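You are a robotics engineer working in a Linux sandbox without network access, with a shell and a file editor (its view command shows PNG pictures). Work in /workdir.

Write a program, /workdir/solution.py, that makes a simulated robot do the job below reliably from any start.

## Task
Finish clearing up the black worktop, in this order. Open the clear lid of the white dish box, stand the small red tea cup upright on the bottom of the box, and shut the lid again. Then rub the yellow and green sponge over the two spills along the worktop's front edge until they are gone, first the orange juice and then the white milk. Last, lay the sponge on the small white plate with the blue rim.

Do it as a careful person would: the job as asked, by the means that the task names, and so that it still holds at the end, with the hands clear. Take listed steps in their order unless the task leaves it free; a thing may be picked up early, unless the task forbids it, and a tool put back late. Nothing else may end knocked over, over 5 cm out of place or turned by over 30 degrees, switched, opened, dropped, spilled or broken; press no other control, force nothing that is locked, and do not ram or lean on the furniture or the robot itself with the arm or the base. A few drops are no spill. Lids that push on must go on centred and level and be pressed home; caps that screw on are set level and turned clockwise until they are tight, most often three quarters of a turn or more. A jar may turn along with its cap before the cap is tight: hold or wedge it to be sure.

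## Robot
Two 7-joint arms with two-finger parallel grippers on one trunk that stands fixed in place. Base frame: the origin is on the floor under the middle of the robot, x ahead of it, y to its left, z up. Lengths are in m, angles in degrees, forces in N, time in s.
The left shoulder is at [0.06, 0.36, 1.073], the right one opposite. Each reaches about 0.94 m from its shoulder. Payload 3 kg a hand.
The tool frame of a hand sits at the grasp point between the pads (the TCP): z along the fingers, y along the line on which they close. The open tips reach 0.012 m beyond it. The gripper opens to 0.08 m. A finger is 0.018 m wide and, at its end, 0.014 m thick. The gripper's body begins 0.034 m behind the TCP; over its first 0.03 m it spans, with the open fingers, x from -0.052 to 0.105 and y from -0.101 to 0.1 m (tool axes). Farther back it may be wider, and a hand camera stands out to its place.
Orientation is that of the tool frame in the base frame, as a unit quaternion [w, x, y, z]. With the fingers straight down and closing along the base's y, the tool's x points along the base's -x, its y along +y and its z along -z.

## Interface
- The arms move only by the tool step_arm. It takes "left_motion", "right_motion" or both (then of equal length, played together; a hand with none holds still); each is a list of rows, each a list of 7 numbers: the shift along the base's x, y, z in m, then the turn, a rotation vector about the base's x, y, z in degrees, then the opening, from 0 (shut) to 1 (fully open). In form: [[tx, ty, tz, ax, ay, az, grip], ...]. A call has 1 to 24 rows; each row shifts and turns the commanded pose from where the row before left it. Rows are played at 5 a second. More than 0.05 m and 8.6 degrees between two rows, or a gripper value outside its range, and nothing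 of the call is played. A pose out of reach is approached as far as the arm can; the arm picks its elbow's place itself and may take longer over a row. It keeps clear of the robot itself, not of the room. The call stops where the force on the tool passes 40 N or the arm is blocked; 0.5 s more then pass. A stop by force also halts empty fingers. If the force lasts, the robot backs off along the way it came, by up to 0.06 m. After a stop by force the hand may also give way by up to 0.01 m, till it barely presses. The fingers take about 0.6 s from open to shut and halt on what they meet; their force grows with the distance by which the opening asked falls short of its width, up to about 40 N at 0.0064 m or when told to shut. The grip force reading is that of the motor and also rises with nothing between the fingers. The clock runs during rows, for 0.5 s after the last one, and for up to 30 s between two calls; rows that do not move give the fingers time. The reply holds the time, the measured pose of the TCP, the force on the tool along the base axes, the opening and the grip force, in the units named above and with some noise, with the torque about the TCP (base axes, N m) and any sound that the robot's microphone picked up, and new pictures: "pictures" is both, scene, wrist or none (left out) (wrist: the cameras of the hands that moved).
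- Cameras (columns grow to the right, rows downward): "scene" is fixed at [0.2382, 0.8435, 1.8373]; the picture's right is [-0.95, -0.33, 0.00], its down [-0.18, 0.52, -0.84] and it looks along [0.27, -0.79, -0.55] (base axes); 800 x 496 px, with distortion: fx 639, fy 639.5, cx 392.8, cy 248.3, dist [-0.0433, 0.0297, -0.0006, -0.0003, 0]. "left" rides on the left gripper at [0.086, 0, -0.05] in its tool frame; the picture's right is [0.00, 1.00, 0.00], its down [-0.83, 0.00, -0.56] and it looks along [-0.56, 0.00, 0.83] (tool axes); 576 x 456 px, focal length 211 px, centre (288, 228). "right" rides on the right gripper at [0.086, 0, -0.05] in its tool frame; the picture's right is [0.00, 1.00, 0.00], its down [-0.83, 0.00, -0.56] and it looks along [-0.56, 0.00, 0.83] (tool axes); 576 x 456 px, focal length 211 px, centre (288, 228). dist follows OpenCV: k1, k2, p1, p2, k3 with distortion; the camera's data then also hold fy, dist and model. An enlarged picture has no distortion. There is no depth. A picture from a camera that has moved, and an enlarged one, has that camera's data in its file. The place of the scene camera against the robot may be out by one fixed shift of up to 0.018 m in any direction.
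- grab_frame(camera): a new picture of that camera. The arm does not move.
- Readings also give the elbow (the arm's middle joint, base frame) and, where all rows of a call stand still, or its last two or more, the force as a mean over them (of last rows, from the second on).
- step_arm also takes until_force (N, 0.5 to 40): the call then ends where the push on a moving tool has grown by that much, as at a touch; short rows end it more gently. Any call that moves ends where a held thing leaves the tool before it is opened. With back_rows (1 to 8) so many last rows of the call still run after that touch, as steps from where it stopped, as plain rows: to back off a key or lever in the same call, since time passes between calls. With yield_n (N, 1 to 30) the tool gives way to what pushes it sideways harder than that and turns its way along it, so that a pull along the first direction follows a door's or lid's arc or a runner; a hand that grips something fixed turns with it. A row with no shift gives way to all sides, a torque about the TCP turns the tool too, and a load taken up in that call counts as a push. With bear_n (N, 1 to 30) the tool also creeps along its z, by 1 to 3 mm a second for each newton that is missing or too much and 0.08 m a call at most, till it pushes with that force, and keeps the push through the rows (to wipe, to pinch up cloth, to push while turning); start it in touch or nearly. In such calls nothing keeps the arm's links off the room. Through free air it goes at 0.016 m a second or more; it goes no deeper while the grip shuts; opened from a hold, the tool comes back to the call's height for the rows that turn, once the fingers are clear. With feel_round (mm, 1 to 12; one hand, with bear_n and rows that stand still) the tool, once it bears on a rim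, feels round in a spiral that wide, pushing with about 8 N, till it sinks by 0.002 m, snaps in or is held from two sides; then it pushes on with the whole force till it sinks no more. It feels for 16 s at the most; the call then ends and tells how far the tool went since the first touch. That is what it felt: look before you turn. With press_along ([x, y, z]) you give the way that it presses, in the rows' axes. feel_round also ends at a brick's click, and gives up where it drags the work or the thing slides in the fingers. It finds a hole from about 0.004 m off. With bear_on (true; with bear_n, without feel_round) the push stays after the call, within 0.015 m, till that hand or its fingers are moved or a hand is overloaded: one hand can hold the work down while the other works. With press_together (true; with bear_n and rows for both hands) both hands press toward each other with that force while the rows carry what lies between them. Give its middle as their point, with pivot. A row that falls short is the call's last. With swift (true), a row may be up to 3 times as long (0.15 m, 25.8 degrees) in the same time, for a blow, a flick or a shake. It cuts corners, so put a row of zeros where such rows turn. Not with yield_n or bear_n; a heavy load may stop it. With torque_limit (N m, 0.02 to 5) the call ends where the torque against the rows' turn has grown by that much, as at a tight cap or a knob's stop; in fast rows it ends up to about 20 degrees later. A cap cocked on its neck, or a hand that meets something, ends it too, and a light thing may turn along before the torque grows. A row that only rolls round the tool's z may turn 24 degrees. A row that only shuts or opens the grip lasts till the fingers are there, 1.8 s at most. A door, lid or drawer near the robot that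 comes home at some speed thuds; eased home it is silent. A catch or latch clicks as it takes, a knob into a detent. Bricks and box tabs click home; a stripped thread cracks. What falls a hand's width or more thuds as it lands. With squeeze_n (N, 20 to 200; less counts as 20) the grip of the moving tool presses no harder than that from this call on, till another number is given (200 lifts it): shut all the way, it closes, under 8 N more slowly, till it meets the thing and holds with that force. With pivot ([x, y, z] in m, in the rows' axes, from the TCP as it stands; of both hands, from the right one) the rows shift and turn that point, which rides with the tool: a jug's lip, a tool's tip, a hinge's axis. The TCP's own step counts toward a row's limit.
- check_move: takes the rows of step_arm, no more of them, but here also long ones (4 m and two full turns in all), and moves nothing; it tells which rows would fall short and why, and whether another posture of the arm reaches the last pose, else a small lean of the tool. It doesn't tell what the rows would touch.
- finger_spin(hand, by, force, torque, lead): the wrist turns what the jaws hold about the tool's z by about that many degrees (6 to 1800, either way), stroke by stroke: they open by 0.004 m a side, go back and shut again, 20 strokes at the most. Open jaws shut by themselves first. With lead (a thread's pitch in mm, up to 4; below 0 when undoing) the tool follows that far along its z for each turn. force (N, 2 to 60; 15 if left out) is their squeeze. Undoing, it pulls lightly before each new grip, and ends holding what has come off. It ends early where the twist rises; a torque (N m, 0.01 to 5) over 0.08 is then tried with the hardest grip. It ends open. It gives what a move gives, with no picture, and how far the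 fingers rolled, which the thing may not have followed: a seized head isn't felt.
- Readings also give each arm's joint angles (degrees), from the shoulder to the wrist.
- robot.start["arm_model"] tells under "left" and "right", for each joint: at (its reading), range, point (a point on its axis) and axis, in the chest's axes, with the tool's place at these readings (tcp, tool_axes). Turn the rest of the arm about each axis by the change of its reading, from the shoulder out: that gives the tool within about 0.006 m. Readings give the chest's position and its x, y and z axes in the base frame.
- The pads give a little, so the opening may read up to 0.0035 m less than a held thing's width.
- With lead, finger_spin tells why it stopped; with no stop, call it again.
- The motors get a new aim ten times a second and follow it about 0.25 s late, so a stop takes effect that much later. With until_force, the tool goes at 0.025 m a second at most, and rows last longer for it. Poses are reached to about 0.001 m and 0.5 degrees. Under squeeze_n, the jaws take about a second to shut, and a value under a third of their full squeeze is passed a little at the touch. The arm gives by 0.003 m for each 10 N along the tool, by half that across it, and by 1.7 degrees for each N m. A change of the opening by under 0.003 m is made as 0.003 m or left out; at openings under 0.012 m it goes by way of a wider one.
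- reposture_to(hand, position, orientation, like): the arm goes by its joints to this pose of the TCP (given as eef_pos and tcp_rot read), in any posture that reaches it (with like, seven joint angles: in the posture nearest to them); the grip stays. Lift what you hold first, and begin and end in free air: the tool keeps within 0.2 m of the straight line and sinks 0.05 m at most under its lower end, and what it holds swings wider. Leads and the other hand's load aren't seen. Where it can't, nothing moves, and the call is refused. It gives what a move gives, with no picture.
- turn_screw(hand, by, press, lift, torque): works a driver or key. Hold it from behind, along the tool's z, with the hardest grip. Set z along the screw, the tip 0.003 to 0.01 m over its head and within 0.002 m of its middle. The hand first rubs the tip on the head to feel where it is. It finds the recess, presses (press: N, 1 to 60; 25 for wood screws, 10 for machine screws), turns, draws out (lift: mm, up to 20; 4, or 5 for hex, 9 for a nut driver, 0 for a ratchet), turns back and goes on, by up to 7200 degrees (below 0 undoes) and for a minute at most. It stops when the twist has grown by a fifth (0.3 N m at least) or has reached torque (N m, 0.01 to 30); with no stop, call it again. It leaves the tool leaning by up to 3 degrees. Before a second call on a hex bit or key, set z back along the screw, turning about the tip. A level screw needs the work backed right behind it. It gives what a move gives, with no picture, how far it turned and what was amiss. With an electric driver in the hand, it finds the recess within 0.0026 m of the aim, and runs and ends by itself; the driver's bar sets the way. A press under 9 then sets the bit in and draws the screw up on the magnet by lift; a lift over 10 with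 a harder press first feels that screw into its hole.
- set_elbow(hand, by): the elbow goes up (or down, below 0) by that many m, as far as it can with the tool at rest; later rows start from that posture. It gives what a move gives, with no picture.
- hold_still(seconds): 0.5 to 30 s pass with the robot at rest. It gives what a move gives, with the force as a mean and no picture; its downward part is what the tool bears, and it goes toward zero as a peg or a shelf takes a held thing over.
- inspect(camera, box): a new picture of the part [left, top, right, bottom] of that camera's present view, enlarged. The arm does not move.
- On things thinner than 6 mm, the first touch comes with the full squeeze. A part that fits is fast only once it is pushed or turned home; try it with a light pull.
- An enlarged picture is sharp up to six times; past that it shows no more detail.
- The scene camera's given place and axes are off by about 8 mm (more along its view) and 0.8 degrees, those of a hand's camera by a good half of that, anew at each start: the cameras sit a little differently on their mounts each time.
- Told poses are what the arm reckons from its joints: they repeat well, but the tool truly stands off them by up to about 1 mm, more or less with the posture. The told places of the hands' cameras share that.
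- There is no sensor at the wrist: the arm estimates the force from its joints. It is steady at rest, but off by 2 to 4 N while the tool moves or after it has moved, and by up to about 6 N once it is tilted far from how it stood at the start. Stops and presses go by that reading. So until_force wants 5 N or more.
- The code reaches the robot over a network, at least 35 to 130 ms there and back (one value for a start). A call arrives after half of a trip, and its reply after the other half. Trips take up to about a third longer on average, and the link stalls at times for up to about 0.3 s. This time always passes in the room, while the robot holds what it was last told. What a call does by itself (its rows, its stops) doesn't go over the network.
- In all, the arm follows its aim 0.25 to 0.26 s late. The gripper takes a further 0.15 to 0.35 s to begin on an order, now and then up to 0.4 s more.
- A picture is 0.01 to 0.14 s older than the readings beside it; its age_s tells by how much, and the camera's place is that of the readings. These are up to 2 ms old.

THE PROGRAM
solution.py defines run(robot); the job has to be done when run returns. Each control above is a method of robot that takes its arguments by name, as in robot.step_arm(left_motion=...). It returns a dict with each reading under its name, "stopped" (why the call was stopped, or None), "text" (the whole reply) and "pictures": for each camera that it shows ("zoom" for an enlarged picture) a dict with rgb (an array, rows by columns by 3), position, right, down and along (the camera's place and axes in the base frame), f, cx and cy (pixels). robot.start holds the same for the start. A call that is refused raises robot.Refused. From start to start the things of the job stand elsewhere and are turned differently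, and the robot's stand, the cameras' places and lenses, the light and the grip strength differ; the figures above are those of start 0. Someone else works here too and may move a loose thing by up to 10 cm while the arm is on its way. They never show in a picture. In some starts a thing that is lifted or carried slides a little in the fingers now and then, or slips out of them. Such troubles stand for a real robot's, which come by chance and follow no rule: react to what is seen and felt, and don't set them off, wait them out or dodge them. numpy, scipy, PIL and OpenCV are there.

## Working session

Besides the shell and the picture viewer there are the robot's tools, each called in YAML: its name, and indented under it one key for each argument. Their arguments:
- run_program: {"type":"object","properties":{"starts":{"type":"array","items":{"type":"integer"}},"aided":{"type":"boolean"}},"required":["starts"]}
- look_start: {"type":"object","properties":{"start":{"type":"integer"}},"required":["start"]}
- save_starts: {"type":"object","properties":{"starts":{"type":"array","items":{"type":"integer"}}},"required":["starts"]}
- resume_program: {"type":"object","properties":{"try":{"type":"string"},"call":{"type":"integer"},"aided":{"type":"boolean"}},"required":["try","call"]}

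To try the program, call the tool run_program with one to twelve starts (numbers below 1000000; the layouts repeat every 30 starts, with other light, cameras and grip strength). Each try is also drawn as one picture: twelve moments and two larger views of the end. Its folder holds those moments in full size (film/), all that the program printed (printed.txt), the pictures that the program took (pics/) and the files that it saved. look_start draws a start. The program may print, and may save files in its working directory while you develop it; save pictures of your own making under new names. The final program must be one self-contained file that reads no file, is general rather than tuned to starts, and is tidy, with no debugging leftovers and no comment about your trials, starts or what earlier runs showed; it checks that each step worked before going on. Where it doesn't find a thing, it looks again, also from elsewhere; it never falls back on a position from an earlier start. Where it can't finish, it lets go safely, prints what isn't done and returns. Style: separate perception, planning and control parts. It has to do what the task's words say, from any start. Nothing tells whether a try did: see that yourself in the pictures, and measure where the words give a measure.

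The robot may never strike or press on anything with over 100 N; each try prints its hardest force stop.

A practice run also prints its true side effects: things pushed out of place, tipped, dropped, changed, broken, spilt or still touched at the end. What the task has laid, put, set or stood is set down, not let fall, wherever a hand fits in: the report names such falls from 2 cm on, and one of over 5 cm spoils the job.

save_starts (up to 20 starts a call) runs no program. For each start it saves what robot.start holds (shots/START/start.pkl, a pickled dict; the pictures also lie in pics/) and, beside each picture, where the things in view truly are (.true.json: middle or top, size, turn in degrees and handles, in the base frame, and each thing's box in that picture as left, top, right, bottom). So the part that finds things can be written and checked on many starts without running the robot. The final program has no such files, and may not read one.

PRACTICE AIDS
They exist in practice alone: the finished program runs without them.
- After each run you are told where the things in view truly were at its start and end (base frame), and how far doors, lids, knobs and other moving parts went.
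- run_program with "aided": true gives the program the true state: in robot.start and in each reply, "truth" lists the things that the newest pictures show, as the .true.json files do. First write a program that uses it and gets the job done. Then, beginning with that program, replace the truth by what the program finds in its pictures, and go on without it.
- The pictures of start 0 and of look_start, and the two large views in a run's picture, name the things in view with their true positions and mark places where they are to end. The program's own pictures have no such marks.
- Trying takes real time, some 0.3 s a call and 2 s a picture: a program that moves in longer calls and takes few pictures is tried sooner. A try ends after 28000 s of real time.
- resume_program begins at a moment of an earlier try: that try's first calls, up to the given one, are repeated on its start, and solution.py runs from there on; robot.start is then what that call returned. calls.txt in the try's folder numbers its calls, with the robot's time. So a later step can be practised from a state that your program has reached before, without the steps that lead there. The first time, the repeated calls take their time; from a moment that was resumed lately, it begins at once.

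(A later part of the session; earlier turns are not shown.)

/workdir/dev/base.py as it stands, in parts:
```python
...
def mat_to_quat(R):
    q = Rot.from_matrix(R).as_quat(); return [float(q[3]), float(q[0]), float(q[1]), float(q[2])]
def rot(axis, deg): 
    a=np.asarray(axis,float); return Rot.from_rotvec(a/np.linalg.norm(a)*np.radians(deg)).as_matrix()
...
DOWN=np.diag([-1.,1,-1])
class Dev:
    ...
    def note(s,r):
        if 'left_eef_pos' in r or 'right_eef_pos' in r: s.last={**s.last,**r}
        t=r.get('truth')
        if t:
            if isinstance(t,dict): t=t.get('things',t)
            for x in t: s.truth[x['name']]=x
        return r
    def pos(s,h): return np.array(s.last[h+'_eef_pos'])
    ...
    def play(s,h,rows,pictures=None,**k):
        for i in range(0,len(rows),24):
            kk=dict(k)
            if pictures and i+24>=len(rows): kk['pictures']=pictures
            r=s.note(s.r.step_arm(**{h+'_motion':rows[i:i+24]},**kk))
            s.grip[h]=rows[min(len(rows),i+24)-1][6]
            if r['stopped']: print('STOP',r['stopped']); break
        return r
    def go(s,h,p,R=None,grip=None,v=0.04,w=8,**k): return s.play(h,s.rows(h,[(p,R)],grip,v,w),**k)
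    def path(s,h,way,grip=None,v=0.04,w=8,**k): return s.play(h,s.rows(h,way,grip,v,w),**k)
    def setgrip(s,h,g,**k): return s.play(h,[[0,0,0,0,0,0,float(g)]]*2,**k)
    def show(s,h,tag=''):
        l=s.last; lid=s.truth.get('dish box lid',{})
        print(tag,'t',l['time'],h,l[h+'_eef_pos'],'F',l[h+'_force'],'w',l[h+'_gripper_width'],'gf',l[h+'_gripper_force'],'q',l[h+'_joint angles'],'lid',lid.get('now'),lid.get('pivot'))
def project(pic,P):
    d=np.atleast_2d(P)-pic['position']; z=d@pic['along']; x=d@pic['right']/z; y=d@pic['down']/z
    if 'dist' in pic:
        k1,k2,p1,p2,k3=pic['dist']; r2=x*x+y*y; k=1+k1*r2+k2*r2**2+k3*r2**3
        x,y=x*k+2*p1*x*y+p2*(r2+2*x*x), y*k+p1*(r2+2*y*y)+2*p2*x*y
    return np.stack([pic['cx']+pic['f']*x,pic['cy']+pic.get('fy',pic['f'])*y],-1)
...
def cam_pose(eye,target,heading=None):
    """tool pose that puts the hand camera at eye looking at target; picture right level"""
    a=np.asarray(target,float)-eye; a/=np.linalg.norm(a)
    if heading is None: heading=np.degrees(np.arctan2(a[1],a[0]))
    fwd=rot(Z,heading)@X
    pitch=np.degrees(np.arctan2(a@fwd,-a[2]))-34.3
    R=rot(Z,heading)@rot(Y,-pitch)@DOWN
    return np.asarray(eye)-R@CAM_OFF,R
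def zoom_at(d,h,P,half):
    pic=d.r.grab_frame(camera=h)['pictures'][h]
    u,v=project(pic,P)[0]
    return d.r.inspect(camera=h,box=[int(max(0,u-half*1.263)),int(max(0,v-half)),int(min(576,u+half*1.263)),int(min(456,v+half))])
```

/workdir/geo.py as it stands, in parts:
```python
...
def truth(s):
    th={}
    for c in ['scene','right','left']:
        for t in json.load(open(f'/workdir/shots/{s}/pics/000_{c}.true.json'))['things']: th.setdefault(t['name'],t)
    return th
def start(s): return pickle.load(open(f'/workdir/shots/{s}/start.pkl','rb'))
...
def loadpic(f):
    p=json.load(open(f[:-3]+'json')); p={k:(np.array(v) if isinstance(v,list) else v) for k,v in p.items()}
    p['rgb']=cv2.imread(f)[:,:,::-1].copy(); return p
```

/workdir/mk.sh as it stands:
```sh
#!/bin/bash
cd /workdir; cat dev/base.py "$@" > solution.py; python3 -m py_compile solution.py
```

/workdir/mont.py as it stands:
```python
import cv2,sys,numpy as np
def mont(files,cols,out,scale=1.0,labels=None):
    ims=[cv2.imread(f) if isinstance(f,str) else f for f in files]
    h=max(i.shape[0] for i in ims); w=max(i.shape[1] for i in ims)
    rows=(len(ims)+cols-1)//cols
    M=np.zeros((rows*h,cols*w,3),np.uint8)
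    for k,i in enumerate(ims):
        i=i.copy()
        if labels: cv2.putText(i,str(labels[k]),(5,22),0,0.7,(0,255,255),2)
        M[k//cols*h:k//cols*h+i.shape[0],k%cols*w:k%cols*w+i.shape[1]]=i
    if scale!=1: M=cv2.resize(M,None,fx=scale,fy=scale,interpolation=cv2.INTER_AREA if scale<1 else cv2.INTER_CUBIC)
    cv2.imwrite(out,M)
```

View /workdir/runs/004_start0/film.png

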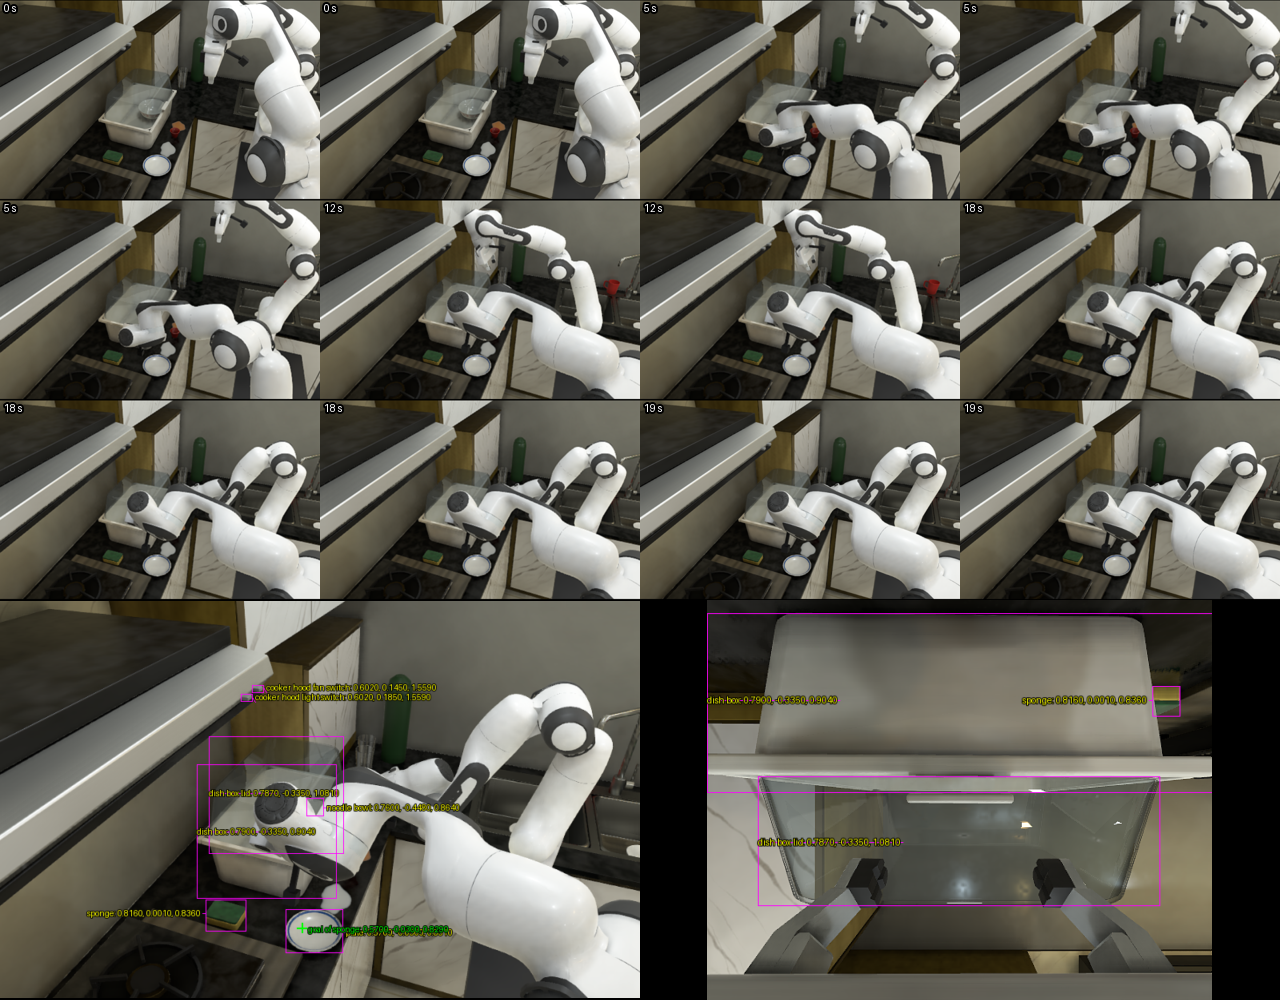

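```bash
cd /workdir; cat > dev/e1.py <<'E'
def run(robot):
    d=Dev(robot)
    h=np.array(d.truth['dish box lid']['handles'][0]); piv=np.array(d.truth['dish box lid']['pivot'])
    R=rot(Y,-55)@DOWN
    def arc(th,rel): return piv+rot(Y,th)@(h-piv+np.array(rel))
    # upper tip edge of shut fingers relative to tcp
    edge=R@np.array([-0.009,0,0.012])
    # left camera watches from the side
    p,RL=cam_pose(np.array([0.62,0.14,1.05]),h+[0,0,0.04],-90)
    d.go('left',p+[-0.1,0.1,0.2],rot(Z,-90)@rot(Y,-35)@DOWN)
    d.go('left',p,RL)
    d.go('right',h+[-0.12,0,0.08],rot(Y,-30)@DOWN,grip=0)
    d.go('right',np.array([0.59,h[1],0.985])-edge,R); d.show('right')
    r=d.go('right',np.array([0.64,h[1],0.985])-edge,R,until_force=6); d.show('right','touch rim'); print(d.pos('right')+edge)
    zoom_at(d,'left',h,40)
    x=(d.pos('right')+edge)[0]-0.002
    d.go('right',d.pos('right')+[-0.003,0,0],R)
    for z in [1.0,1.01,1.02]:
        d.go('right',np.array([x,h[1],z])-edge,R,v=0.005,pictures='scene'); d.show('right',f'z {z}')
    zoom_at(d,'left',h,40)
    for th in [6,10,15]:
        d.go('right',arc(th,[0.0,0,-0.008])-edge,R,v=0.005,pictures='scene'); d.show('right',f'th {th}')
    zoom_at(d,'left',arc(15,[0,0,0]),40)
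    r=d.go('right',d.pos('right')+[-0.04,0,0],R,v=0.01,pictures='scene'); d.show('right','back'); print(r['text'])
    d.note(robot.hold_still(seconds=2)); d.note(robot.grab_frame(camera='scene')); d.show('right','later')
E
./mk.sh dev/e1.py; cat > last.sh <<'E'
#!/bin/bash
cd /workdir; R=$(ls -d runs/*|tail -1); python3 -c "
from mont import *
import glob
f=sorted(glob.glob('$R/pics/*${1:-zoom}*.png')); print(f)
mont(f,${2:-3},'v/a.png',${3:-1},[x.split('/')[-1][:3] for x in f])
"
E
chmod +x last.sh
```

```text
(no output)
```

run_program:
  starts: [0]
  aided: true

```text
start 0: the program ran to its end; ended at 28 s after 21 calls; force stops 0; side effects: none; picture: runs/005_start0/film.png
truly, at the start (base frame, m): dish box lid middle [0.787, -0.335, 1.081], turned to -0.0 degrees (shut 0.0, open 80.0); tea cup middle [0.557, -0.305, 0.842], turned 177.0 degrees; dish box top [0.79, -0.335, 0.825], turned -90.0 degrees; sponge middle [0.816, 0.001, 0.836]; plate middle [0.57, -0.03, 0.831], turned -90.0 degrees; cooker hood fan switch middle [0.602, 0.145, 1.559], slid to -0.0 (shut 0.0, open 0.014); cooker hood light switch middle [0.602, 0.185, 1.559], slid to -0.0 (shut 0.0, open 0.014)
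truly, at the end (base frame, m): dish box lid middle [0.816, -0.335, 1.117], turned to 14.6 degrees (shut 0.0, open 80.0); tea cup middle [0.557, -0.305, 0.842], turned 177.0 degrees; sponge middle [0.816, 0.001, 0.836]; plate middle [0.57, -0.03, 0.831], turned -90.0 degrees; dish box middle [0.791, -0.335, 0.904], turned -90.0 degrees; noodle bowl middle [0.761, -0.448, 0.864], turned -90.0 degrees
truly, parts that move: dish box lid turns from 0 (shut) to 80 (open) degrees: -0 at the start, -0 to 14.6 on the way, 14.6 at the end; cooker hood fan switch slides from 0 (shut) to 14 (open) mm: -0 at the start, -0 to -0 on the way, -0 at the end; cooker hood light switch slides from 0 (shut) to 14 (open) mm: -0 at the start, -0 to -0 on the way, -0 at the end; gas hob right knob turns from 0 (shut) to 160 (open) degrees: 0 at the start, 0 to 0 on the way, 0 at the end; dish cupboard door turns from 0 (shut) to 88 (open) degrees: 0 at the start, 0 to 0 on the way, 0 at the end
.1, 147.9, 136.0, 37.4, -83.4] lid -0.0 [0.94, -0.335, 0.989]
STOP stopped in row 2 (right hand): the force on the tool changed by as much as was asked; the commanded pose now lies on the row's line, as far along as the tool got
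touch rim t 13.6 right [0.6134, -0.335, 0.9842] F [-2.2, 0.8, -1.9] w 0.0 gf 20.1 q [-83.3, -61.7, 92.0, 141.2, 134.6, 37.3, -82.0] lid -0.0 [0.941, -0.335, 0.989]
[ 0.62839201 -0.335       0.98468945]
z 1.0 t 16.1 right [0.6111, -0.3351, 1.0] F [-3.3, 1.1, -4.8] w 0.0 gf 20.1 q [-81.7, -60.9, 89.8, 141.7, 131.8, 36.6, -80.9] lid 0.1 [0.941, -0.335, 0.989]
z 1.01 t 17.2 right [0.6111, -0.335, 1.0093] F [-2.4, -0.4, -4.7] w 0.0 gf 20.1 q [-81.0, -59.9, 88.3, 141.7, 129.6, 36.5, -79.8] lid 1.7 [0.941, -0.335, 0.989]
z 1.02 t 18.4 right [0.6116, -0.335, 1.0197] F [-0.5, -0.4, -4.4] w 0.0 gf 20.0 q [-80.4, -59.2, 86.9, 141.5, 127.5, 36.1, -78.7] lid 3.5 [0.941, -0.335, 0.989]
th 6 t 19.9 right [0.6131, -0.3351, 1.0339] F [-2.9, -1.8, -3.8] w 0.0 gf 20.7 q [-79.6, -58.8, 85.4, 141.0, 124.8, 35.0, -77.0] lid 6.0 [0.941, -0.335, 0.989]
th 10 t 21.6 right [0.6172, -0.3355, 1.0544] F [-3.9, -1.1, -3.2] w 0.0 gf 20.1 q [-78.9, -57.6, 82.8, 140.3, 121.4, 35.2, -75.7] lid 9.7 [0.941, -0.335, 0.989]
th 15 t 23.4 right [0.6235, -0.3347, 1.0815] F [-2.3, -0.5, -2.7] w 0.0 gf 20.0 q [-78.2, -55.8, 79.8, 138.6, 114.3, 34.8, -71.1] lid 14.6 [0.941, -0.335, 0.989]
back t 25.4 right [0.5835, -0.3347, 1.0822] F [-0.2, -0.6, -1.4] w 0.0 gf 20.1 q [-70.0, -57.0, 75.0, 145.6, 114.3, 34.4, -72.0] lid 14.6 [0.941, -0.335, 0.989]
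time: 25.4
left_eef_pos: [0.6204, 0.0499, 1.0922]
left_tcp_rot: [0.33, 0.622, 0.629, -0.329]
left_force: [1.4, 0.0, -1.3]
left_torque: [-0.07, 0.12, -0.06]
left_gripper_width: 0.08
left_gripper_force: 0.0
left_joint angles: [55.9, 12.4, -40.8, 112.5, 73.2, 64.4, -111.7]
left_elbow: [0.1772, 0.284, 1.3679]
right_eef_pos: [0.5835, -0.3347, 1.0822]
right_tcp_rot: [0.462, -0.002, 0.887, -0.002]
right_force: [-0.2, -0.6, -1.4]
right_torque: [-0.1, -0.16, -0.19]
right_gripper_width: 0.0
right_gripper_force: 20.1
right_joint angles: [-70.0, -57.0, 75.0, 145.6, 114.3, 34.4, -72.0]
right_elbow: [0.0481, -0.095, 1.263]
right joints allow a turn about the tool's z of: [270.0, -150.0]
chest position: [0.0001, -0.0, 1.073]
chest axes: [[1.0, 0.0, 0.0], [0.0, 1.0, 0.0], [0.0, 0.0, 1.0]]
later t 28.0 right [0.5836, -0.3349, 1.0821] F [-0.2, -0.8, -1.4] w 0.0 gf 19.5 q [-70.0, -56.9, 75.0, 145.5, 114.3, 34.4, -71.9] lid 14.6 [0.941, -0.335, 0.989]
```

```bash
cd /workdir; ./last.sh; head -12 $(ls -d runs/*|tail -1)/printed.txt
```

```text
['runs/005_start0/pics/009_zoom.png', 'runs/005_start0/pics/015_zoom.png', 'runs/005_start0/pics/020_zoom.png']
 t 11.1 right [0.5756, -0.3361, 0.9844] F [-2.5, 0.8, -0.2] w 0.0 gf 20.0 q [-76.3, -61.4, 89.1, 147.9, 136.0, 37.4, -83.4] lid -0.0 [0.94, -0.335, 0.989]
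STOP stopped in row 2 (right hand): the force on the tool changed by as much as was asked; the commanded pose now lies on the row's line, as far along as the tool got
touch rim t 13.6 right [0.6134, -0.335, 0.9842] F [-2.2, 0.8, -1.9] w 0.0 gf 20.1 q [-83.3, -61.7, 92.0, 141.2, 134.6, 37.3, -82.0] lid -0.0 [0.941, -0.335, 0.989]
[ 0.62839201 -0.335       0.98468945]
z 1.0 t 16.1 right [0.6111, -0.3351, 1.0] F [-3.3, 1.1, -4.8] w 0.0 gf 20.1 q [-81.7, -60.9, 89.8, 141.7, 131.8, 36.6, -80.9] lid 0.1 [0.941, -0.335, 0.989]
z 1.01 t 17.2 right [0.6111, -0.335, 1.0093] F [-2.4, -0.4, -4.7] w 0.0 gf 20.1 q [-81.0, -59.9, 88.3, 141.7, 129.6, 36.5, -79.8] lid 1.7 [0.941, -0.335, 0.989]
z 1.02 t 18.4 right [0.6116, -0.335, 1.0197] F [-0.5, -0.4, -4.4] w 0.0 gf 20.0 q [-80.4, -59.2, 86.9, 141.5, 127.5, 36.1, -78.7] lid 3.5 [0.941, -0.335, 0.989]
th 6 t 19.9 right [0.6131, -0.3351, 1.0339] F [-2.9, -1.8, -3.8] w 0.0 gf 20.7 q [-79.6, -58.8, 85.4, 141.0, 124.8, 35.0, -77.0] lid 6.0 [0.941, -0.335, 0.989]
th 10 t 21.6 right [0.6172, -0.3355, 1.0544] F [-3.9, -1.1, -3.2] w 0.0 gf 20.1 q [-78.9, -57.6, 82.8, 140.3, 121.4, 35.2, -75.7] lid 9.7 [0.941, -0.335, 0.989]
th 15 t 23.4 right [0.6235, -0.3347, 1.0815] F [-2.3, -0.5, -2.7] w 0.0 gf 20.0 q [-78.2, -55.8, 79.8, 138.6, 114.3, 34.8, -71.1] lid 14.6 [0.941, -0.335, 0.989]
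back t 25.4 right [0.5835, -0.3347, 1.0822] F [-0.2, -0.6, -1.4] w 0.0 gf 20.1 q [-70.0, -57.0, 75.0, 145.6, 114.3, 34.4, -72.0] lid 14.6 [0.941, -0.335, 0.989]
time: 25.4
```

View /workdir/v/a.png

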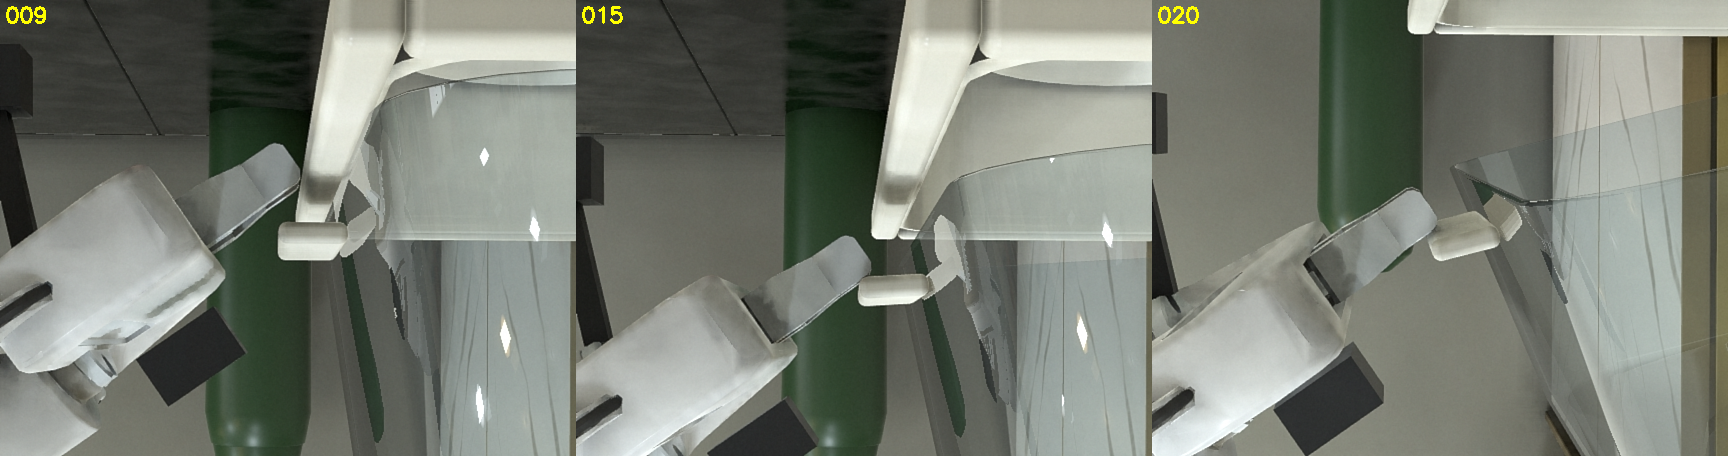

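```bash
cd /workdir; cat > dev/e1.py <<'E'
def run(robot):
    d=Dev(robot); log=[]
    def rec(h,tag):
        l=d.last; log.append((h,tag,l['time'],l[h+'_eef_pos'],l[h+'_tcp_rot'],l[h+'_joint angles'],l[h+'_elbow']))
    def O(yaw,pitch,roll=0): return rot(Z,yaw)@rot(Y,-pitch)@DOWN@rot(Z,roll)
    for h,sg,way in [('right',1,[([0.5,-0.33,1.2],O(0,15)),([0.52,-0.3,0.95],O(0,15)),([0.5,-0.15,0.95],O(0,15)),([0.55,0.0,1.0],O(0,15)),([0.55,0.0,1.0],O(60,15)),([0.5,-0.3,1.15],O(0,15)),
                        ([0.52,-0.33,1.1],O(-30,55)),([0.56,-0.33,1.0],O(-30,55)),([0.6,-0.33,1.25],O(-20,60)),([0.88,-0.33,1.3],O(0,65)),([0.6,-0.33,1.25],O(20,60)),([0.55,-0.33,1.0],O(35,55)),([0.5,-0.33,1.2],O(0,15)),([0.4,-0.5,1.25],O(0,0))]),
                     ('left',-1,[([0.5,0.1,1.2],O(0,10)),([0.75,0.03,1.0],O(-20,20)),([0.75,0.03,1.0],O(-20,20,80)),([0.75,0.03,1.0],O(-20,20,160)),([0.55,-0.1,1.0],O(-20,10,90)),([0.5,0.1,1.2],O(0,10))])]:
        rec(h,'start')
        for p,R in way:
            rows=d.rows(h,[(p,R)])
            for i in range(0,len(rows),3):
                d.play(h,rows[i:i+3]); rec(h,'step')
            d.show(h)
        d.note(robot.hold_still(seconds=2)); rec(h,'hold'); d.show(h,'hold')
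    r=d.note(robot.set_elbow(hand='left',by=-0.1)); print(r['text'][:200]); d.show('left','elbow'); rec('left','start')
    for p,R in [([0.75,0.03,1.0],O(-20,20)),([0.5,0.1,1.2],O(0,10))]:
        rows=d.rows('left',[(p,R)])
        for i in range(0,len(rows),3):
            d.play('left',rows[i:i+3]); rec('left','step')
        d.show('left')
    robot.grab_frame(camera='scene')
    pickle.dump((log,robot.start['arm_model']),open('/workdir/dev/elbow.pkl','wb'))
E
./mk.sh dev/e1.py
```

```text
(no output)
```

run_program:
  starts: [0]

```text
start 0: the program ran to its end; ended at 88 s after 69 calls; force stops 0; side effects: none; picture: runs/006_start0/film.png
truly, at the start (base frame, m): dish box lid middle [0.787, -0.335, 1.081], turned to -0.0 degrees (shut 0.0, open 80.0); tea cup middle [0.557, -0.305, 0.842], turned 177.0 degrees; dish box top [0.79, -0.335, 0.825], turned -90.0 degrees; sponge middle [0.816, 0.001, 0.836]; plate middle [0.57, -0.03, 0.831], turned -90.0 degrees; cooker hood fan switch middle [0.602, 0.145, 1.559], slid to -0.0 (shut 0.0, open 0.014); cooker hood light switch middle [0.602, 0.185, 1.559], slid to -0.0 (shut 0.0, open 0.014)
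truly, at the end (base frame, m): dish box lid middle [0.777, -0.343, 1.081], turned to -0.0 degrees (shut 0.0, open 80.0); tea cup middle [0.557, -0.305, 0.842], turned 177.0 degrees; dish box top [0.78, -0.343, 0.825], turned -87.0 degrees; sponge middle [0.816, 0.001, 0.836]; plate middle [0.57, -0.03, 0.831], turned -90.0 degrees; cooker hood fan switch middle [0.602, 0.145, 1.559], slid to -0.0 (shut 0.0, open 0.014); cooker hood light switch middle [0.602, 0.185, 1.559], slid to -0.0 (shut 0.0, open 0.014); gas hob right knob middle [0.615, 0.285, 0.88], turned to 0.0 degrees (shut 0.0, open 160.0)
truly, parts that move: dish box lid turns from 0 (shut) to 80 (open) degrees: -0 at the start, -0 to -0 on the way, -0 at the end; cooker hood fan switch slides from 0 (shut) to 14 (open) mm: -0 at the start, -0 to -0 on the way, -0 at the end; cooker hood light switch slides from 0 (shut) to 14 (open) mm: -0 at the start, -0 to -0 on the way, -0 at the end; gas hob right knob turns from 0 (shut) to 160 (open) degrees: 0 at the start, 0 to 0 on the way, 0 at the end; dish cupboard door turns from 0 (shut) to 88 (open) degrees: 0 at the start, 0 to 0 on the way, 0 at the end
e
 t 26.6 right [0.6008, -0.3296, 1.2494] F [-2.3, -0.5, -1.6] w 0.08 gf 0.0 q [-44.0, -35.4, 44.9, 141.6, 1.9, 8.4, 26.1] lid None None
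 t 30.8 right [0.8795, -0.3308, 1.2996] F [-1.6, -1.1, -1.1] w 0.08 gf 0.1 q [-151.5, -27.6, 148.1, 79.7, 31.2, 12.1, -17.8] lid None None
 t 34.5 right [0.6004, -0.3295, 1.25] F [-0.8, 1.1, -1.2] w 0.08 gf 0.1 q [-141.4, 30.1, 147.4, 142.7, 8.8, 5.0, -27.7] lid None None
 t 38.6 right [0.5497, -0.3303, 1.0008] F [0.6, -0.1, -0.3] w 0.08 gf 0.1 q [-102.0, 42.6, 95.3, 160.9, -1.5, -15.1, -54.0] lid None None
 t 42.8 right [0.5006, -0.3303, 1.2002] F [-0.3, -0.2, -0.7] w 0.08 gf 0.0 q [-139.8, 35.4, 151.6, 133.1, -21.9, 65.5, 21.4] lid None None
 t 45.4 right [0.3996, -0.5002, 1.2502] F [-0.7, 1.2, -0.3] w 0.08 gf 0.1 q [-137.3, 51.0, 140.6, 122.4, -29.7, 99.6, 9.7] lid None None
hold t 48.0 right [0.3997, -0.5002, 1.2502] F [-0.7, 1.2, -0.3] w 0.08 gf 0.0 q [-137.3, 50.9, 140.6, 122.4, -29.7, 99.6, 9.7] lid None None
 t 51.7 left [0.4993, 0.0998, 1.2005] F [0.3, 0.9, 0.9] w 0.08 gf 0.1 q [35.0, -14.3, -2.3, 117.5, -6.5, 68.8, 34.4] lid None None
 t 55.5 left [0.7514, 0.0293, 0.9982] F [2.7, 0.5, -0.6] w 0.08 gf 0.0 q [29.3, 33.2, -4.3, 88.4, 0.7, 38.4, 5.9] lid None None
 t 60.5 left [0.7497, 0.0302, 1.0006] F [0.4, -0.1, -0.8] w 0.08 gf 0.1 q [16.9, 33.2, 10.8, 88.6, -11.9, 39.0, -67.0] lid None None
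 t 65.2 left [0.7505, 0.0309, 1.0004] F [1.7, -0.6, -0.4] w 0.08 gf 0.1 q [5.4, 35.6, 25.3, 87.4, -24.5, 41.7, -140.6] lid None None
 t 69.0 left [0.5489, -0.1001, 1.0001] F [-1.7, 3.6, 2.3] w 0.08 gf 0.1 q [26.4, 21.6, 19.5, 104.0, -15.6, 46.9, -55.3] lid None None
 t 75.0 left [0.4996, 0.1006, 1.2007] F [1.4, 1.5, -0.9] w 0.08 gf 0.0 q [18.2, -15.3, 12.4, 118.3, -1.5, 67.5, 30.5] lid None None
hold t 77.7 left [0.4997, 0.1004, 1.2006] F [1.2, 1.6, -1.0] w 0.08 gf 0.1 q [18.2, -15.2, 12.4, 118.2, -1.5, 67.6, 30.4] lid None None
time: 80.2
left_eef_pos: [0.5003, 0.1006, 1.2002]
left_tcp_rot: [0.088, 0.005, 0.996, -0.005]
left_force: [1.2, 1.3, -1.2]
left_torque: [-0.08, 0.07, -0.15]
left_gripper_width: 0.08
left_gripper_force
elbow t 80.2 left [0.5003, 0.1006, 1.2002] F [1.2, 1.3, -1.2] w 0.08 gf 0.0 q [-55.6, -50.6, 61.7, 115.0, 44.0, 83.6, -3.1] lid None None
 t 84.1 left [0.7486, 0.0298, 1.0008] F [1.0, -1.6, -0.2] w 0.08 gf 0.1 q [-107.0, -57.3, 111.5, 84.3, 61.7, 56.9, -23.1] lid None None
 t 87.8 left [0.5015, 0.1008, 1.1997] F [1.4, 0.5, -1.3] w 0.08 gf 0.1 q [-54.8, -49.9, 61.7, 115.4, 43.1, 82.4, -1.8] lid None None
```

```bash
cd /workdir; cat > dev/kin0.py <<'E'
from base import *
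class Kin:
    def __init__(s,m,chest=np.array([0,0,1.073])):
        s.at=np.array(m['at']); s.lim=np.array(m['range']); s.pt=np.array(m['point'])+chest; s.ax=np.array(m['axis']); s.ax/=np.linalg.norm(s.ax,axis=1)[:,None]
        s.tcp=np.array(m['tcp'])+chest; s.R0=np.array(m['tool_axes']).T
    def fk(s,q):
        R=np.eye(3);t=np.zeros(3);P=[];A=[]
        for i in range(7):
            P.append(R@s.pt[i]+t);A.append(R@s.ax[i])
            Ri=rot(s.ax[i],q[i]-s.at[i]); t=t+R@(s.pt[i]-Ri@s.pt[i]); R=R@Ri
        return R@s.tcp+t,R@s.R0,np.array(P),np.array(A)
    def jac(s,q):
        p,R,P,A=s.fk(q); return np.vstack([np.cross(A,p-P).T,A.T]),p,R
E
cat > dev/fit.py <<'E'
from kin0 import *
log,am=pickle.load(open('elbow.pkl','rb'))
K={h:Kin(am[h]) for h in am}
np.set_printoptions(precision=1,suppress=True,linewidth=200)
prev=None
for h,tag,t,p,qt,q,el in log:
    q=np.array(q); k=K[h]; pp,R,P,A=k.fk(q)
    if tag=='step':
        qq=prev.copy(); p0,R0,_,_=k.fk(qq); rv=Rot.from_matrix(R@R0.T).as_rotvec()
        for i in range(1,21):
            for it in range(2):
                J,pc,Rc=k.jac(qq); e=np.r_[p0+(pp-p0)*i/20-pc,Rot.from_matrix(Rot.from_rotvec(rv*i/20).as_matrix()@R0@Rc.T).as_rotvec()]
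                qq+=np.degrees(np.linalg.pinv(J)@e)
        n=np.linalg.svd(k.jac(q)[0])[2][-1]; n*=np.sign(n[0])
        print(h[0],'%.1f'%t,'fkerr %.1f'%(1000*np.linalg.norm(pp-p)),q,'null dev %.1f'%((q-qq)@n),(n*10).round(0))
    prev=q
E
cd dev; python3 fit.py
```

```text
r 1.2 fkerr 0.2 [  2.2 -32.2   2.4 106.8   0.9 100.    4.4] null dev -0.1 [ 8.  0. -5.  0. -3. -0.  3.]
r 2.4 fkerr 0.9 [  2.  -33.3   2.1 124.8   0.5  77.5   3.8] null dev 0.0 [ 7.  0. -5.  0. -3. -0.  3.]
r 3.6 fkerr 0.7 [  1.7 -30.6   2.1 134.1   0.   61.7   3.6] null dev -0.0 [ 7.  0. -6.  0. -4. -0.  3.]
r 4.8 fkerr 0.6 [  2.1 -25.4   3.6 145.8   0.1  44.5   5.4] null dev -0.0 [ 6.  0. -6.  0. -4. -0.  3.]
r 6.0 fkerr 1.1 [  1.7 -13.2   5.7 152.3  -1.5  26.1   8.6] null dev 0.0 [ 6.  0. -7. -0. -3.  0.  2.]
r 6.9 fkerr 0.7 [  1.   -7.7   6.6 153.   -3.4  19.8  10.6] null dev -0.1 [ 7.  0. -7. -0. -2.  0.  2.]
r 8.1 fkerr 0.1 [  4.5  -5.3  17.  149.8 -10.8  21.7  31.4] null dev -0.0 [ 7.  0. -7. -0. -2.  0.  1.]
r 8.9 fkerr 0.7 [  6.   -3.7  19.9 147.6 -13.4  23.   38.1] null dev 0.1 [ 7.  0. -7. -0. -1.  0.  1.]
r 10.1 fkerr 0.2 [  9.9   4.2  23.6 132.1 -18.2  32.9  47.9] null dev 0.3 [ 7. -0. -7.  0.  1. -0. -1.]
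r 11.2 fkerr 0.9 [ 13.5  10.8  24.8 120.3 -21.2  39.9  52.9] null dev 0.1 [ 7. -1. -7.  0.  2. -0. -1.]
r 12.4 fkerr 0.3 [  8.8  10.1  28.3 122.7 -14.6  34.3  24.1] null dev 0.4 [ 7. -1. -7.  0.  2. -0. -2.]
r 13.6 fkerr 0.3 [  3.4  10.5  33.  123.1  -5.7  33.2  -6.1] null dev 0.4 [ 7. -1. -7.  0.  3. -0. -2.]
r 14.7 fkerr 0.4 [ -0.2  11.4  36.3 122.2  -0.6  34.8 -25.5] null dev 0.2 [ 7. -1. -7.  0.  3. -0. -2.]
r 15.9 fkerr 0.5 [ -4.7  -7.4  32.6 133.8  12.   37.9 -20.5] null dev 0.8 [ 7.  1. -7.  0. -2. -0.  1.]
r 17.1 fkerr 0.4 [-10.5 -22.3  28.2 139.5  15.8  46.  -12. ] null dev -1.9 [ 6.  1. -6.  0. -4. -1.  3.]
r 18.4 fkerr 0.7 [-17.2 -32.   22.5 140.3  13.2  55.1  -2.1] null dev 1.0 [ 6.  1. -5.  0. -4. -1.  3.]
r 19.8 fkerr 0.7 [-22.6 -37.7  31.1 152.4  10.7  31.3  12.4] null dev 0.8 [ 4.  2. -5.  0. -6. -1.  4.]
r 21.1 fkerr 0.3 [-38.  -43.4  49.9 160.6   7.7   9.3  33. ] null dev 1.1 [ 2.  1. -3.  0. -8. -0.  5.]
r 22.1 fkerr 0.4 [-45.  -46.8  58.2 161.9   8.5   3.9  40.3] null dev 0.2 [ 1.  1. -2.  0. -8. -0.  6.]
r 23.3 fkerr 0.3 [-72.7 -43.   87.7 158.5   8.3 -12.2  50.3] null dev -0.2 [ 0. -1. -2.  0. -8.  0.  6.]
r 24.6 fkerr 0.3 [-57.8 -38.8  65.4 154.4   4.3  -4.3  38.8] null dev -0.3 [ 0.  0. -2.  0. -8. -0.  6.]
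r 25.8 fkerr 0.8 [-46.6 -36.4  48.8 145.4   2.3   5.4  29. ] null dev 0.1 [ 2.  1. -3.  0. -8. -0.  6.]
r 26.6 fkerr 0.4 [-44.  -35.4  44.9 141.6   1.9   8.4  26.1] null dev 0.3 [ 2.  1. -3.  0. -7. -0.  6.]
r 27.9 fkerr 0.6 [-64.9 -17.3  62.9 123.6  -8.1   4.1  26.2] null dev 0.1 [ 2.  1. -3. -0. -7.  0.  6.]
r 29.4 fkerr 0.5 [-133.5  -15.1  132.3  101.3    8.4    5.1    4.1] null dev 6.3 [ 4. -1. -4. -0.  6.  0. -5.]
r 30.8 fkerr 0.5 [-151.5  -27.6  148.1   79.7   31.2   12.1  -17.8] null dev 12.6 [ 4. -1. -5. -1.  6.  1. -4.]
r 32.0 fkerr 0.7 [-133.1   -6.9  137.5  106.6   43.7    6.6  -40.8] null dev 27.1 [ 6. -1. -7. -0.  3.  1. -2.]
r 33.4 fkerr 1.3 [-135.8   16.6  143.1  130.4   19.1    2.4  -31.1] null dev 6.3 [ 3.  1. -4.  0. -7. -0.  5.]
r 34.5 fkerr 0.4 [-141.4   30.1  147.4  142.7    8.8    5.   -27.7] null dev 7.4 [ 2.  1. -3.  0. -7. -0.  6.]
r 35.9 fkerr 1.1 [-124.5   34.6  127.9  153.4    7.3   -4.4  -39. ] null dev 2.1 [ 0.  0. -2.  0. -8. -0.  6.]
r 37.8 fkerr 0.8 [-107.5   40.1  103.8  159.7    1.1  -12.3  -50.1] null dev -1.5 [ 0.  1.  2. -0.  8. -0. -6.]
r 38.6 fkerr 0.2 [-102.    42.6   95.3  160.9   -1.5  -15.1  -54. ] null dev -0.6 [ 0.  1.  2.  0.  7.  0. -6.]
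r 40.7 fkerr 0.3 [-146.4   30.6  146.3  157.    -4.7   14.   -15.9] null dev 10.4 [ 3.  1. -4. -0. -7.  0.  5.]
r 42.0 fkerr 0.8 [-144.9   36.   152.8  140.6  -20.3   52.6   15. ] null dev 23.2 [ 6.  2. -5. -0. -5.  1.  4.]
r 42.8 fkerr 0.7 [-139.8   35.4  151.6  133.1  -21.9   65.5   21.4] null dev 8.4 [ 7.  2. -5. -0. -4.  1.  3.]
r 44.0 fkerr 0.5 [-133.3   47.8  142.7  129.4  -29.    84.3   18.9] null dev 16.4 [ 6.  3. -3. -0. -4.  3.  4.]
r 45.4 fkerr 0.1 [-137.3   51.   140.6  122.4  -29.7   99.6    9.7] null dev 0.2 [ 6.  4. -2. -1. -4.  3.  4.]
l 49.4 fkerr 0.6 [ 40.3 -14.8   2.9  94.1  -1.7  98.   42.7] null dev -1.0 [ 8.  0. -6. -0. -2.  0.  1.]
l 50.6 fkerr 0.6 [ 37.2 -16.4  -0.3 110.4  -4.5  80.   37.2] null dev -0.9 [ 7. -0. -6. -0. -2.  0.  2.]
l 51.7 fkerr 0.8 [ 35.  -14.3  -2.3 117.5  -6.5  68.8  34.4] null dev -0.6 [ 7. -0. -6. -0. -2.  0.  1.]
l 52.9 fkerr 0.9 [ 33.6  -0.5  -4.1 113.4  -5.7  54.9  26. ] null dev -0.7 [ 7. -0. -7. -0. -0.  0.  0.]
l 54.1 fkerr 0.2 [ 31.3  15.3  -4.2 104.1  -3.7  44.4  16.8] null dev -0.4 [ 6.  0. -7.  0.  3. -0. -2.]
l 55.5 fkerr 0.8 [29.3 33.2 -4.3 88.4  0.7 38.4  5.9] null dev 3.5 [ 5.  0. -6. -0.  5.  0. -3.]
l 56.8 fkerr 0.3 [ 26.   33.   -0.2  88.3  -2.9  38.7 -13.9] null dev -0.3 [ 5.  0. -6.  0.  5. -0. -3.]
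l 58.0 fkerr 0.9 [ 22.6  33.    3.9  88.4  -6.3  38.8 -33.6] null dev -0.3 [ 5. -0. -6.  0.  5. -0. -3.]
l 59.4 fkerr 0.4 [ 19.   33.1   8.2  88.3  -9.5  39.2 -54.1] null dev -0.2 [ 5. -0. -6.  0.  5. -0. -3.]
l 60.5 fkerr 0.8 [ 16.9  33.2  10.8  88.6 -11.9  39.  -67. ] null dev -0.2 [ 5. -1. -6.  0.  5. -1. -3.]
l 61.7 fkerr 1.0 [ 13.4  33.7  15.   88.2 -15.1  39.7 -87.5] null dev -0.2 [ 5. -1. -6.  0.  5. -1. -3.]
l 62.9 fkerr 0.6 [  10.4   34.4   18.9   87.8  -18.6   40.6 -107.3] null dev -0.2 [ 5. -1. -6.  0.  5. -1. -3.]
l 64.2 fkerr 0.4 [   7.2   35.    22.9   87.9  -22.    40.9 -127. ] null dev -0.3 [ 5. -1. -6.  0.  5. -1. -3.]
l 65.2 fkerr 1.0 [   5.4   35.6   25.3   87.4  -24.5   41.7 -140.6] null dev -0.0 [ 5. -1. -6.  0.  5. -1. -3.]
l 66.4 fkerr 0.3 [  12.8   29.    21.9   95.5  -22.5   42.8 -110.8] null dev -0.2 [ 5. -1. -6.  0.  5. -1. -3.]
l 67.6 fkerr 0.3 [ 19.4  24.5  20.3 100.7 -18.7  45.  -82.9] null dev -0.1 [ 6. -1. -7.  0.  4. -1. -2.]
l 69.0 fkerr 0.6 [ 26.4  21.6  19.5 104.  -15.6  46.9 -55.3] null dev -0.2 [ 6. -1. -7.  0.  3. -1. -2.]
l 70.2 fkerr 0.8 [ 25.7  12.   17.3 110.6 -10.9  48.5 -37.3] null dev -0.2 [ 7. -0. -7.  0.  2. -0. -1.]
l 71.5 fkerr 0.4 [ 24.7   3.4  15.2 114.9  -7.2  52.5 -18.9] null dev -0.1 [ 7. -0. -7.  0.  1. -0. -0.]
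l 72.8 fkerr 0.2 [ 23.1  -4.4  13.8 117.6  -4.9  57.3  -0.2] null dev -0.1 [ 7.  0. -7. -0. -1.  0.  0.]
l 74.0 fkerr 0.8 [ 20.5 -11.3  12.9 118.5  -2.9  63.3  18.5] null dev -0.0 [ 7.  0. -7. -0. -2.  0.  1.]
l 75.0 fkerr 0.3 [ 18.2 -15.3  12.4 118.3  -1.5  67.5  30.5] null dev -0.1 [ 7.  0. -6. -0. -2.  0.  2.]
l 81.5 fkerr 0.5 [-70.1 -46.5  79.4 110.2  48.4  70.6  -9.2] null dev 0.1 [ 2.  6.  2.  1. -6. -4.  3.]
l 82.9 fkerr 0.8 [-88.7 -48.7  97.6 100.6  55.3  61.4 -17. ] null dev -0.1 [ 1. -5. -4. -1.  6.  4. -2.]
l 84.1 fkerr 0.8 [-107.   -57.3  111.5   84.3   61.7   56.9  -23.1] null dev -0.6 [ 2. -4. -5. -0.  6.  3. -2.]
l 85.4 fkerr 0.5 [-88.7 -48.2  98.1 100.8  54.5  60.5 -16.6] null dev -0.5 [ 1. -5. -4. -1.  6.  4. -2.]
l 86.6 fkerr 0.3 [-69.3 -45.7  79.6 110.9  47.6  68.9  -8.5] null dev 0.1 [ 2.  6.  2.  1. -6. -4.  3.]
l 87.8 fkerr 0.6 [-54.8 -49.9  61.7 115.4  43.1  82.4  -1.8] null dev -0.1 [ 4.  6. -0.  1. -5. -4.  3.]
```

```bash
cd /workdir; cat > dev/e1.py <<'E'
def run(robot):
    d=Dev(robot)
    def O(yaw,pitch,roll=0): return rot(Z,yaw)@rot(Y,-pitch)@DOWN@rot(Z,roll)
    P=np.array([0.42,-0.3,1.12])
    d.go('right',P,O(0,0)); d.show('right')
    p,R=cam_pose(P+[0,0.45,0.1],P+[0,0,0.1],-90)
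    d.go('left',p,R); d.show('left')
    out=[]
    zoom_at(d,'left',P+[0,0,0.1],90); out.append(dict(d.last))
    d.go('right',P,O(0,0,90)); d.show('right')
    zoom_at(d,'left',P+[0,0,0.1],90); out.append(dict(d.last))
    d.setgrip('right',0.0)
    zoom_at(d,'left',P+[0,0,0.02],35); out.append(dict(d.last))
    d.go('right',P,O(0,0,0))
    zoom_at(d,'left',P+[0,0,0.05],50); out.append(dict(d.last))
    d.note(robot.grab_frame(camera='scene'))
    pickle.dump((out,robot.start['arm_model']),open('/workdir/dev/hand.pkl','wb'))
    from kin0 import Kin
    k=Kin(robot.start['arm_model']['right'])
    for q in ([20,-20,-20,130,-10,70,0],[-20,-25,30,135,20,60,30],[-25,-25,30,135,20,60,30],[60,-25,-70,120,-30,70,-90]):
        p,R,_,_=k.fk(np.array(q,float))
        r=d.note(robot.reposture_to(hand='right',position=list(map(float,p)),orientation=mat_to_quat(R),like=q)); print(q,p.round(3)); d.show('right')
    print(r['text'])
E
sed -i '1i import sys; sys.path.insert(0,"/workdir/dev")' dev/e1.py; ./mk.sh dev/e1.py
```

```text
(no output)
```

run_program:
  starts: [0]

```text
start 0: the program ran to its end; ended at 24 s after 18 calls; force stops 0; side effects: none; picture: runs/007_start0/film.png
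truly, at the start (base frame, m): dish box lid middle [0.787, -0.335, 1.081], turned to -0.0 degrees (shut 0.0, open 80.0); tea cup middle [0.557, -0.305, 0.842], turned 177.0 degrees; dish box top [0.79, -0.335, 0.825], turned -90.0 degrees; sponge middle [0.816, 0.001, 0.836]; plate middle [0.57, -0.03, 0.831], turned -90.0 degrees; cooker hood fan switch middle [0.602, 0.145, 1.559], slid to -0.0 (shut 0.0, open 0.014); cooker hood light switch middle [0.602, 0.185, 1.559], slid to -0.0 (shut 0.0, open 0.014)
truly, at the end (base frame, m): dish box lid middle [0.787, -0.335, 1.081], turned to -0.0 degrees (shut 0.0, open 80.0); tea cup middle [0.557, -0.305, 0.842], turned 177.0 degrees; dish box top [0.79, -0.335, 0.825], turned -90.0 degrees; sponge middle [0.816, 0.001, 0.836]; plate middle [0.57, -0.03, 0.831], turned -90.0 degrees; dish cupboard door middle [0.806, -0.735, 1.106], turned to 0.0 degrees (shut 0.0, open 88.0); noodle bowl middle [0.76, -0.448, 0.864], turned -90.0 degrees; cooker hood fan switch middle [0.602, 0.145, 1.559], slid to -0.0 (shut 0.0, open 0.014); cooker hood light switch middle [0.602, 0.185, 1.559], slid to -0.0 (shut 0.0, open 0.014); dish box middle [0.79, -0.335, 0.904], turned -90.0 degrees
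truly, parts that move: dish box lid turns from 0 (shut) to 80 (open) degrees: -0 at the start, -0 to -0 on the way, -0 at the end; cooker hood fan switch slides from 0 (shut) to 14 (open) mm: -0 at the start, -0 to -0 on the way, -0 at the end; cooker hood light switch slides from 0 (shut) to 14 (open) mm: -0 at the start, -0 to -0 on the way, -0 at the end; dish cupboard door turns from 0 (shut) to 88 (open) degrees: 0 at the start, 0 to 0 on the way, 0 at the end
 t 2.4 right [0.4188, -0.3003, 1.1201] F [-2.1, 0.0, 0.2] w 0.08 gf 0.0 q [3.2, -35.0, 5.3, 144.6, 3.2, 70.4, 6.5] lid None None
 t 5.8 left [0.4208, 0.0604, 1.263] F [2.7, -1.8, 0.2] w 0.08 gf 0.1 q [75.5, -42.7, -37.6, 138.2, 25.6, 42.5, -66.3] lid None None
 t 9.1 right [0.42, -0.3002, 1.1197] F [-1.6, 0.5, -0.6] w 0.08 gf 0.0 q [-16.1, -37.5, 21.7, 144.2, 13.5, 71.9, 87.2] lid None None
[20, -20, -20, 130, -10, 70, 0] [ 0.509 -0.386  1.127]
 t 16.7 right [0.5092, -0.3863, 1.127] F [-1.1, 1.7, 0.4] w 0.0 gf 20.0 q [18.5, -19.7, -18.6, 129.9, -9.5, 70.1, -0.5] lid None None
[-20, -25, 30, 135, 20, 60, 30] [ 0.508 -0.241  1.124]
 t 18.9 right [0.5077, -0.2413, 1.1245] F [-0.4, -0.8, 0.5] w 0.0 gf 19.8 q [-20.6, -25.2, 30.4, 135.0, 20.4, 60.2, 29.7] lid None None
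[-25, -25, 30, 135, 20, 60, 30] [ 0.516 -0.281  1.124]
 t 19.8 right [0.5167, -0.2811, 1.1243] F [-1.4, 1.2, -0.3] w 0.0 gf 19.9 q [-24.8, -24.9, 29.7, 135.0, 19.9, 60.0, 30.1] lid None None
[60, -25, -70, 120, -30, 70, -90] [ 0.552 -0.537  1.111]
 t 23.5 right [0.552, -0.5368, 1.1108] F [-1.1, 1.4, 0.4] w 0.0 gf 20.1 q [58.5, -23.3, -69.1, 120.1, -28.3, 69.3, -91.1] lid None None
time: 23.5
left_eef_pos: [0.421, 0.0599, 1.2634]
left_tcp_rot: [0.331, 0.625, 0.625, -0.331]
left_force: [1.4, -1.5, 0.3]
left_torque: [0.23, 0.05, -0.1]
left_gripper_width: 0.08
left_gripper_force: 0.0
left_joint angles: [75.5, -42.6, -37.6, 138.1, 25.6, 42.5, -66.2]
left_elbow: [0.067, 0.5332, 1.3501]
right_eef_pos: [0.552, -0.5368, 1.1108]
right_tcp_rot: [0.025, 0.719, -0.693, 0.035]
right_force: [-1.1, 1.4, 0.4]
right_torque: [-0.2, -0.09, -0.04]
right_gripper_width: 0.0
right_gripper_force: 20.1
right_joint angles: [58.5, -23.3, -69.1, 120.1, -28.3, 69.3, -91.1]
right_elbow: [0.075, -0.484, 1.3751]
chest position: [-0.0, -0.0, 1.073]
chest axes: [[1.0, 0.0, 0.0001], [0.0, 1.0, 0.0], [-0.0001, 0.0, 1.0]]
```

```bash
cd /workdir; cat > dev/hv.py <<'E'
import sys; sys.path.insert(0,'/workdir')
from geo import *; from mont import mont; import glob
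R_=sorted(glob.glob('/workdir/runs/*'))[-1]
out,am=pickle.load(open('/workdir/dev/hand.pkl','rb'))
ims=[]
for f,l in zip(sorted(glob.glob(R_+'/pics/*zoom.png')),out):
    pic=loadpic(f); im=cv2.resize(pic['rgb'][:,:,::-1],None,fx=1.4,fy=1.4,interpolation=cv2.INTER_CUBIC); p=np.array(l['right_eef_pos'])
    for k in range(-15,16):
        c=(0,0,255) if k%5==0 else (0,200,0)
        if k%5==0 or pic['f']>900:
            a,b=project(pic,[p+[k*.01,0,-.05],p+[k*.01,0,.3]])*1.4; cv2.line(im,tuple(a.astype(int)),tuple(b.astype(int)),c,1)
    for k in range(-5,31):
        c=(0,0,255) if k%5==0 else (0,200,0)
        if k%5==0 or pic['f']>900:
            a,b=project(pic,[p+[-.15,0,k*.01],p+[.15,0,k*.01]])*1.4; cv2.line(im,tuple(a.astype(int)),tuple(b.astype(int)),c,1)
    cv2.circle(im,tuple((project(pic,p)[0]*1.4).astype(int)),4,(255,0,255),-1)
    ims.append(im[::-1].copy())
mont(ims,2,'/workdir/v/a.png')
E
python3 dev/hv.py
```

```text
(no output)
```

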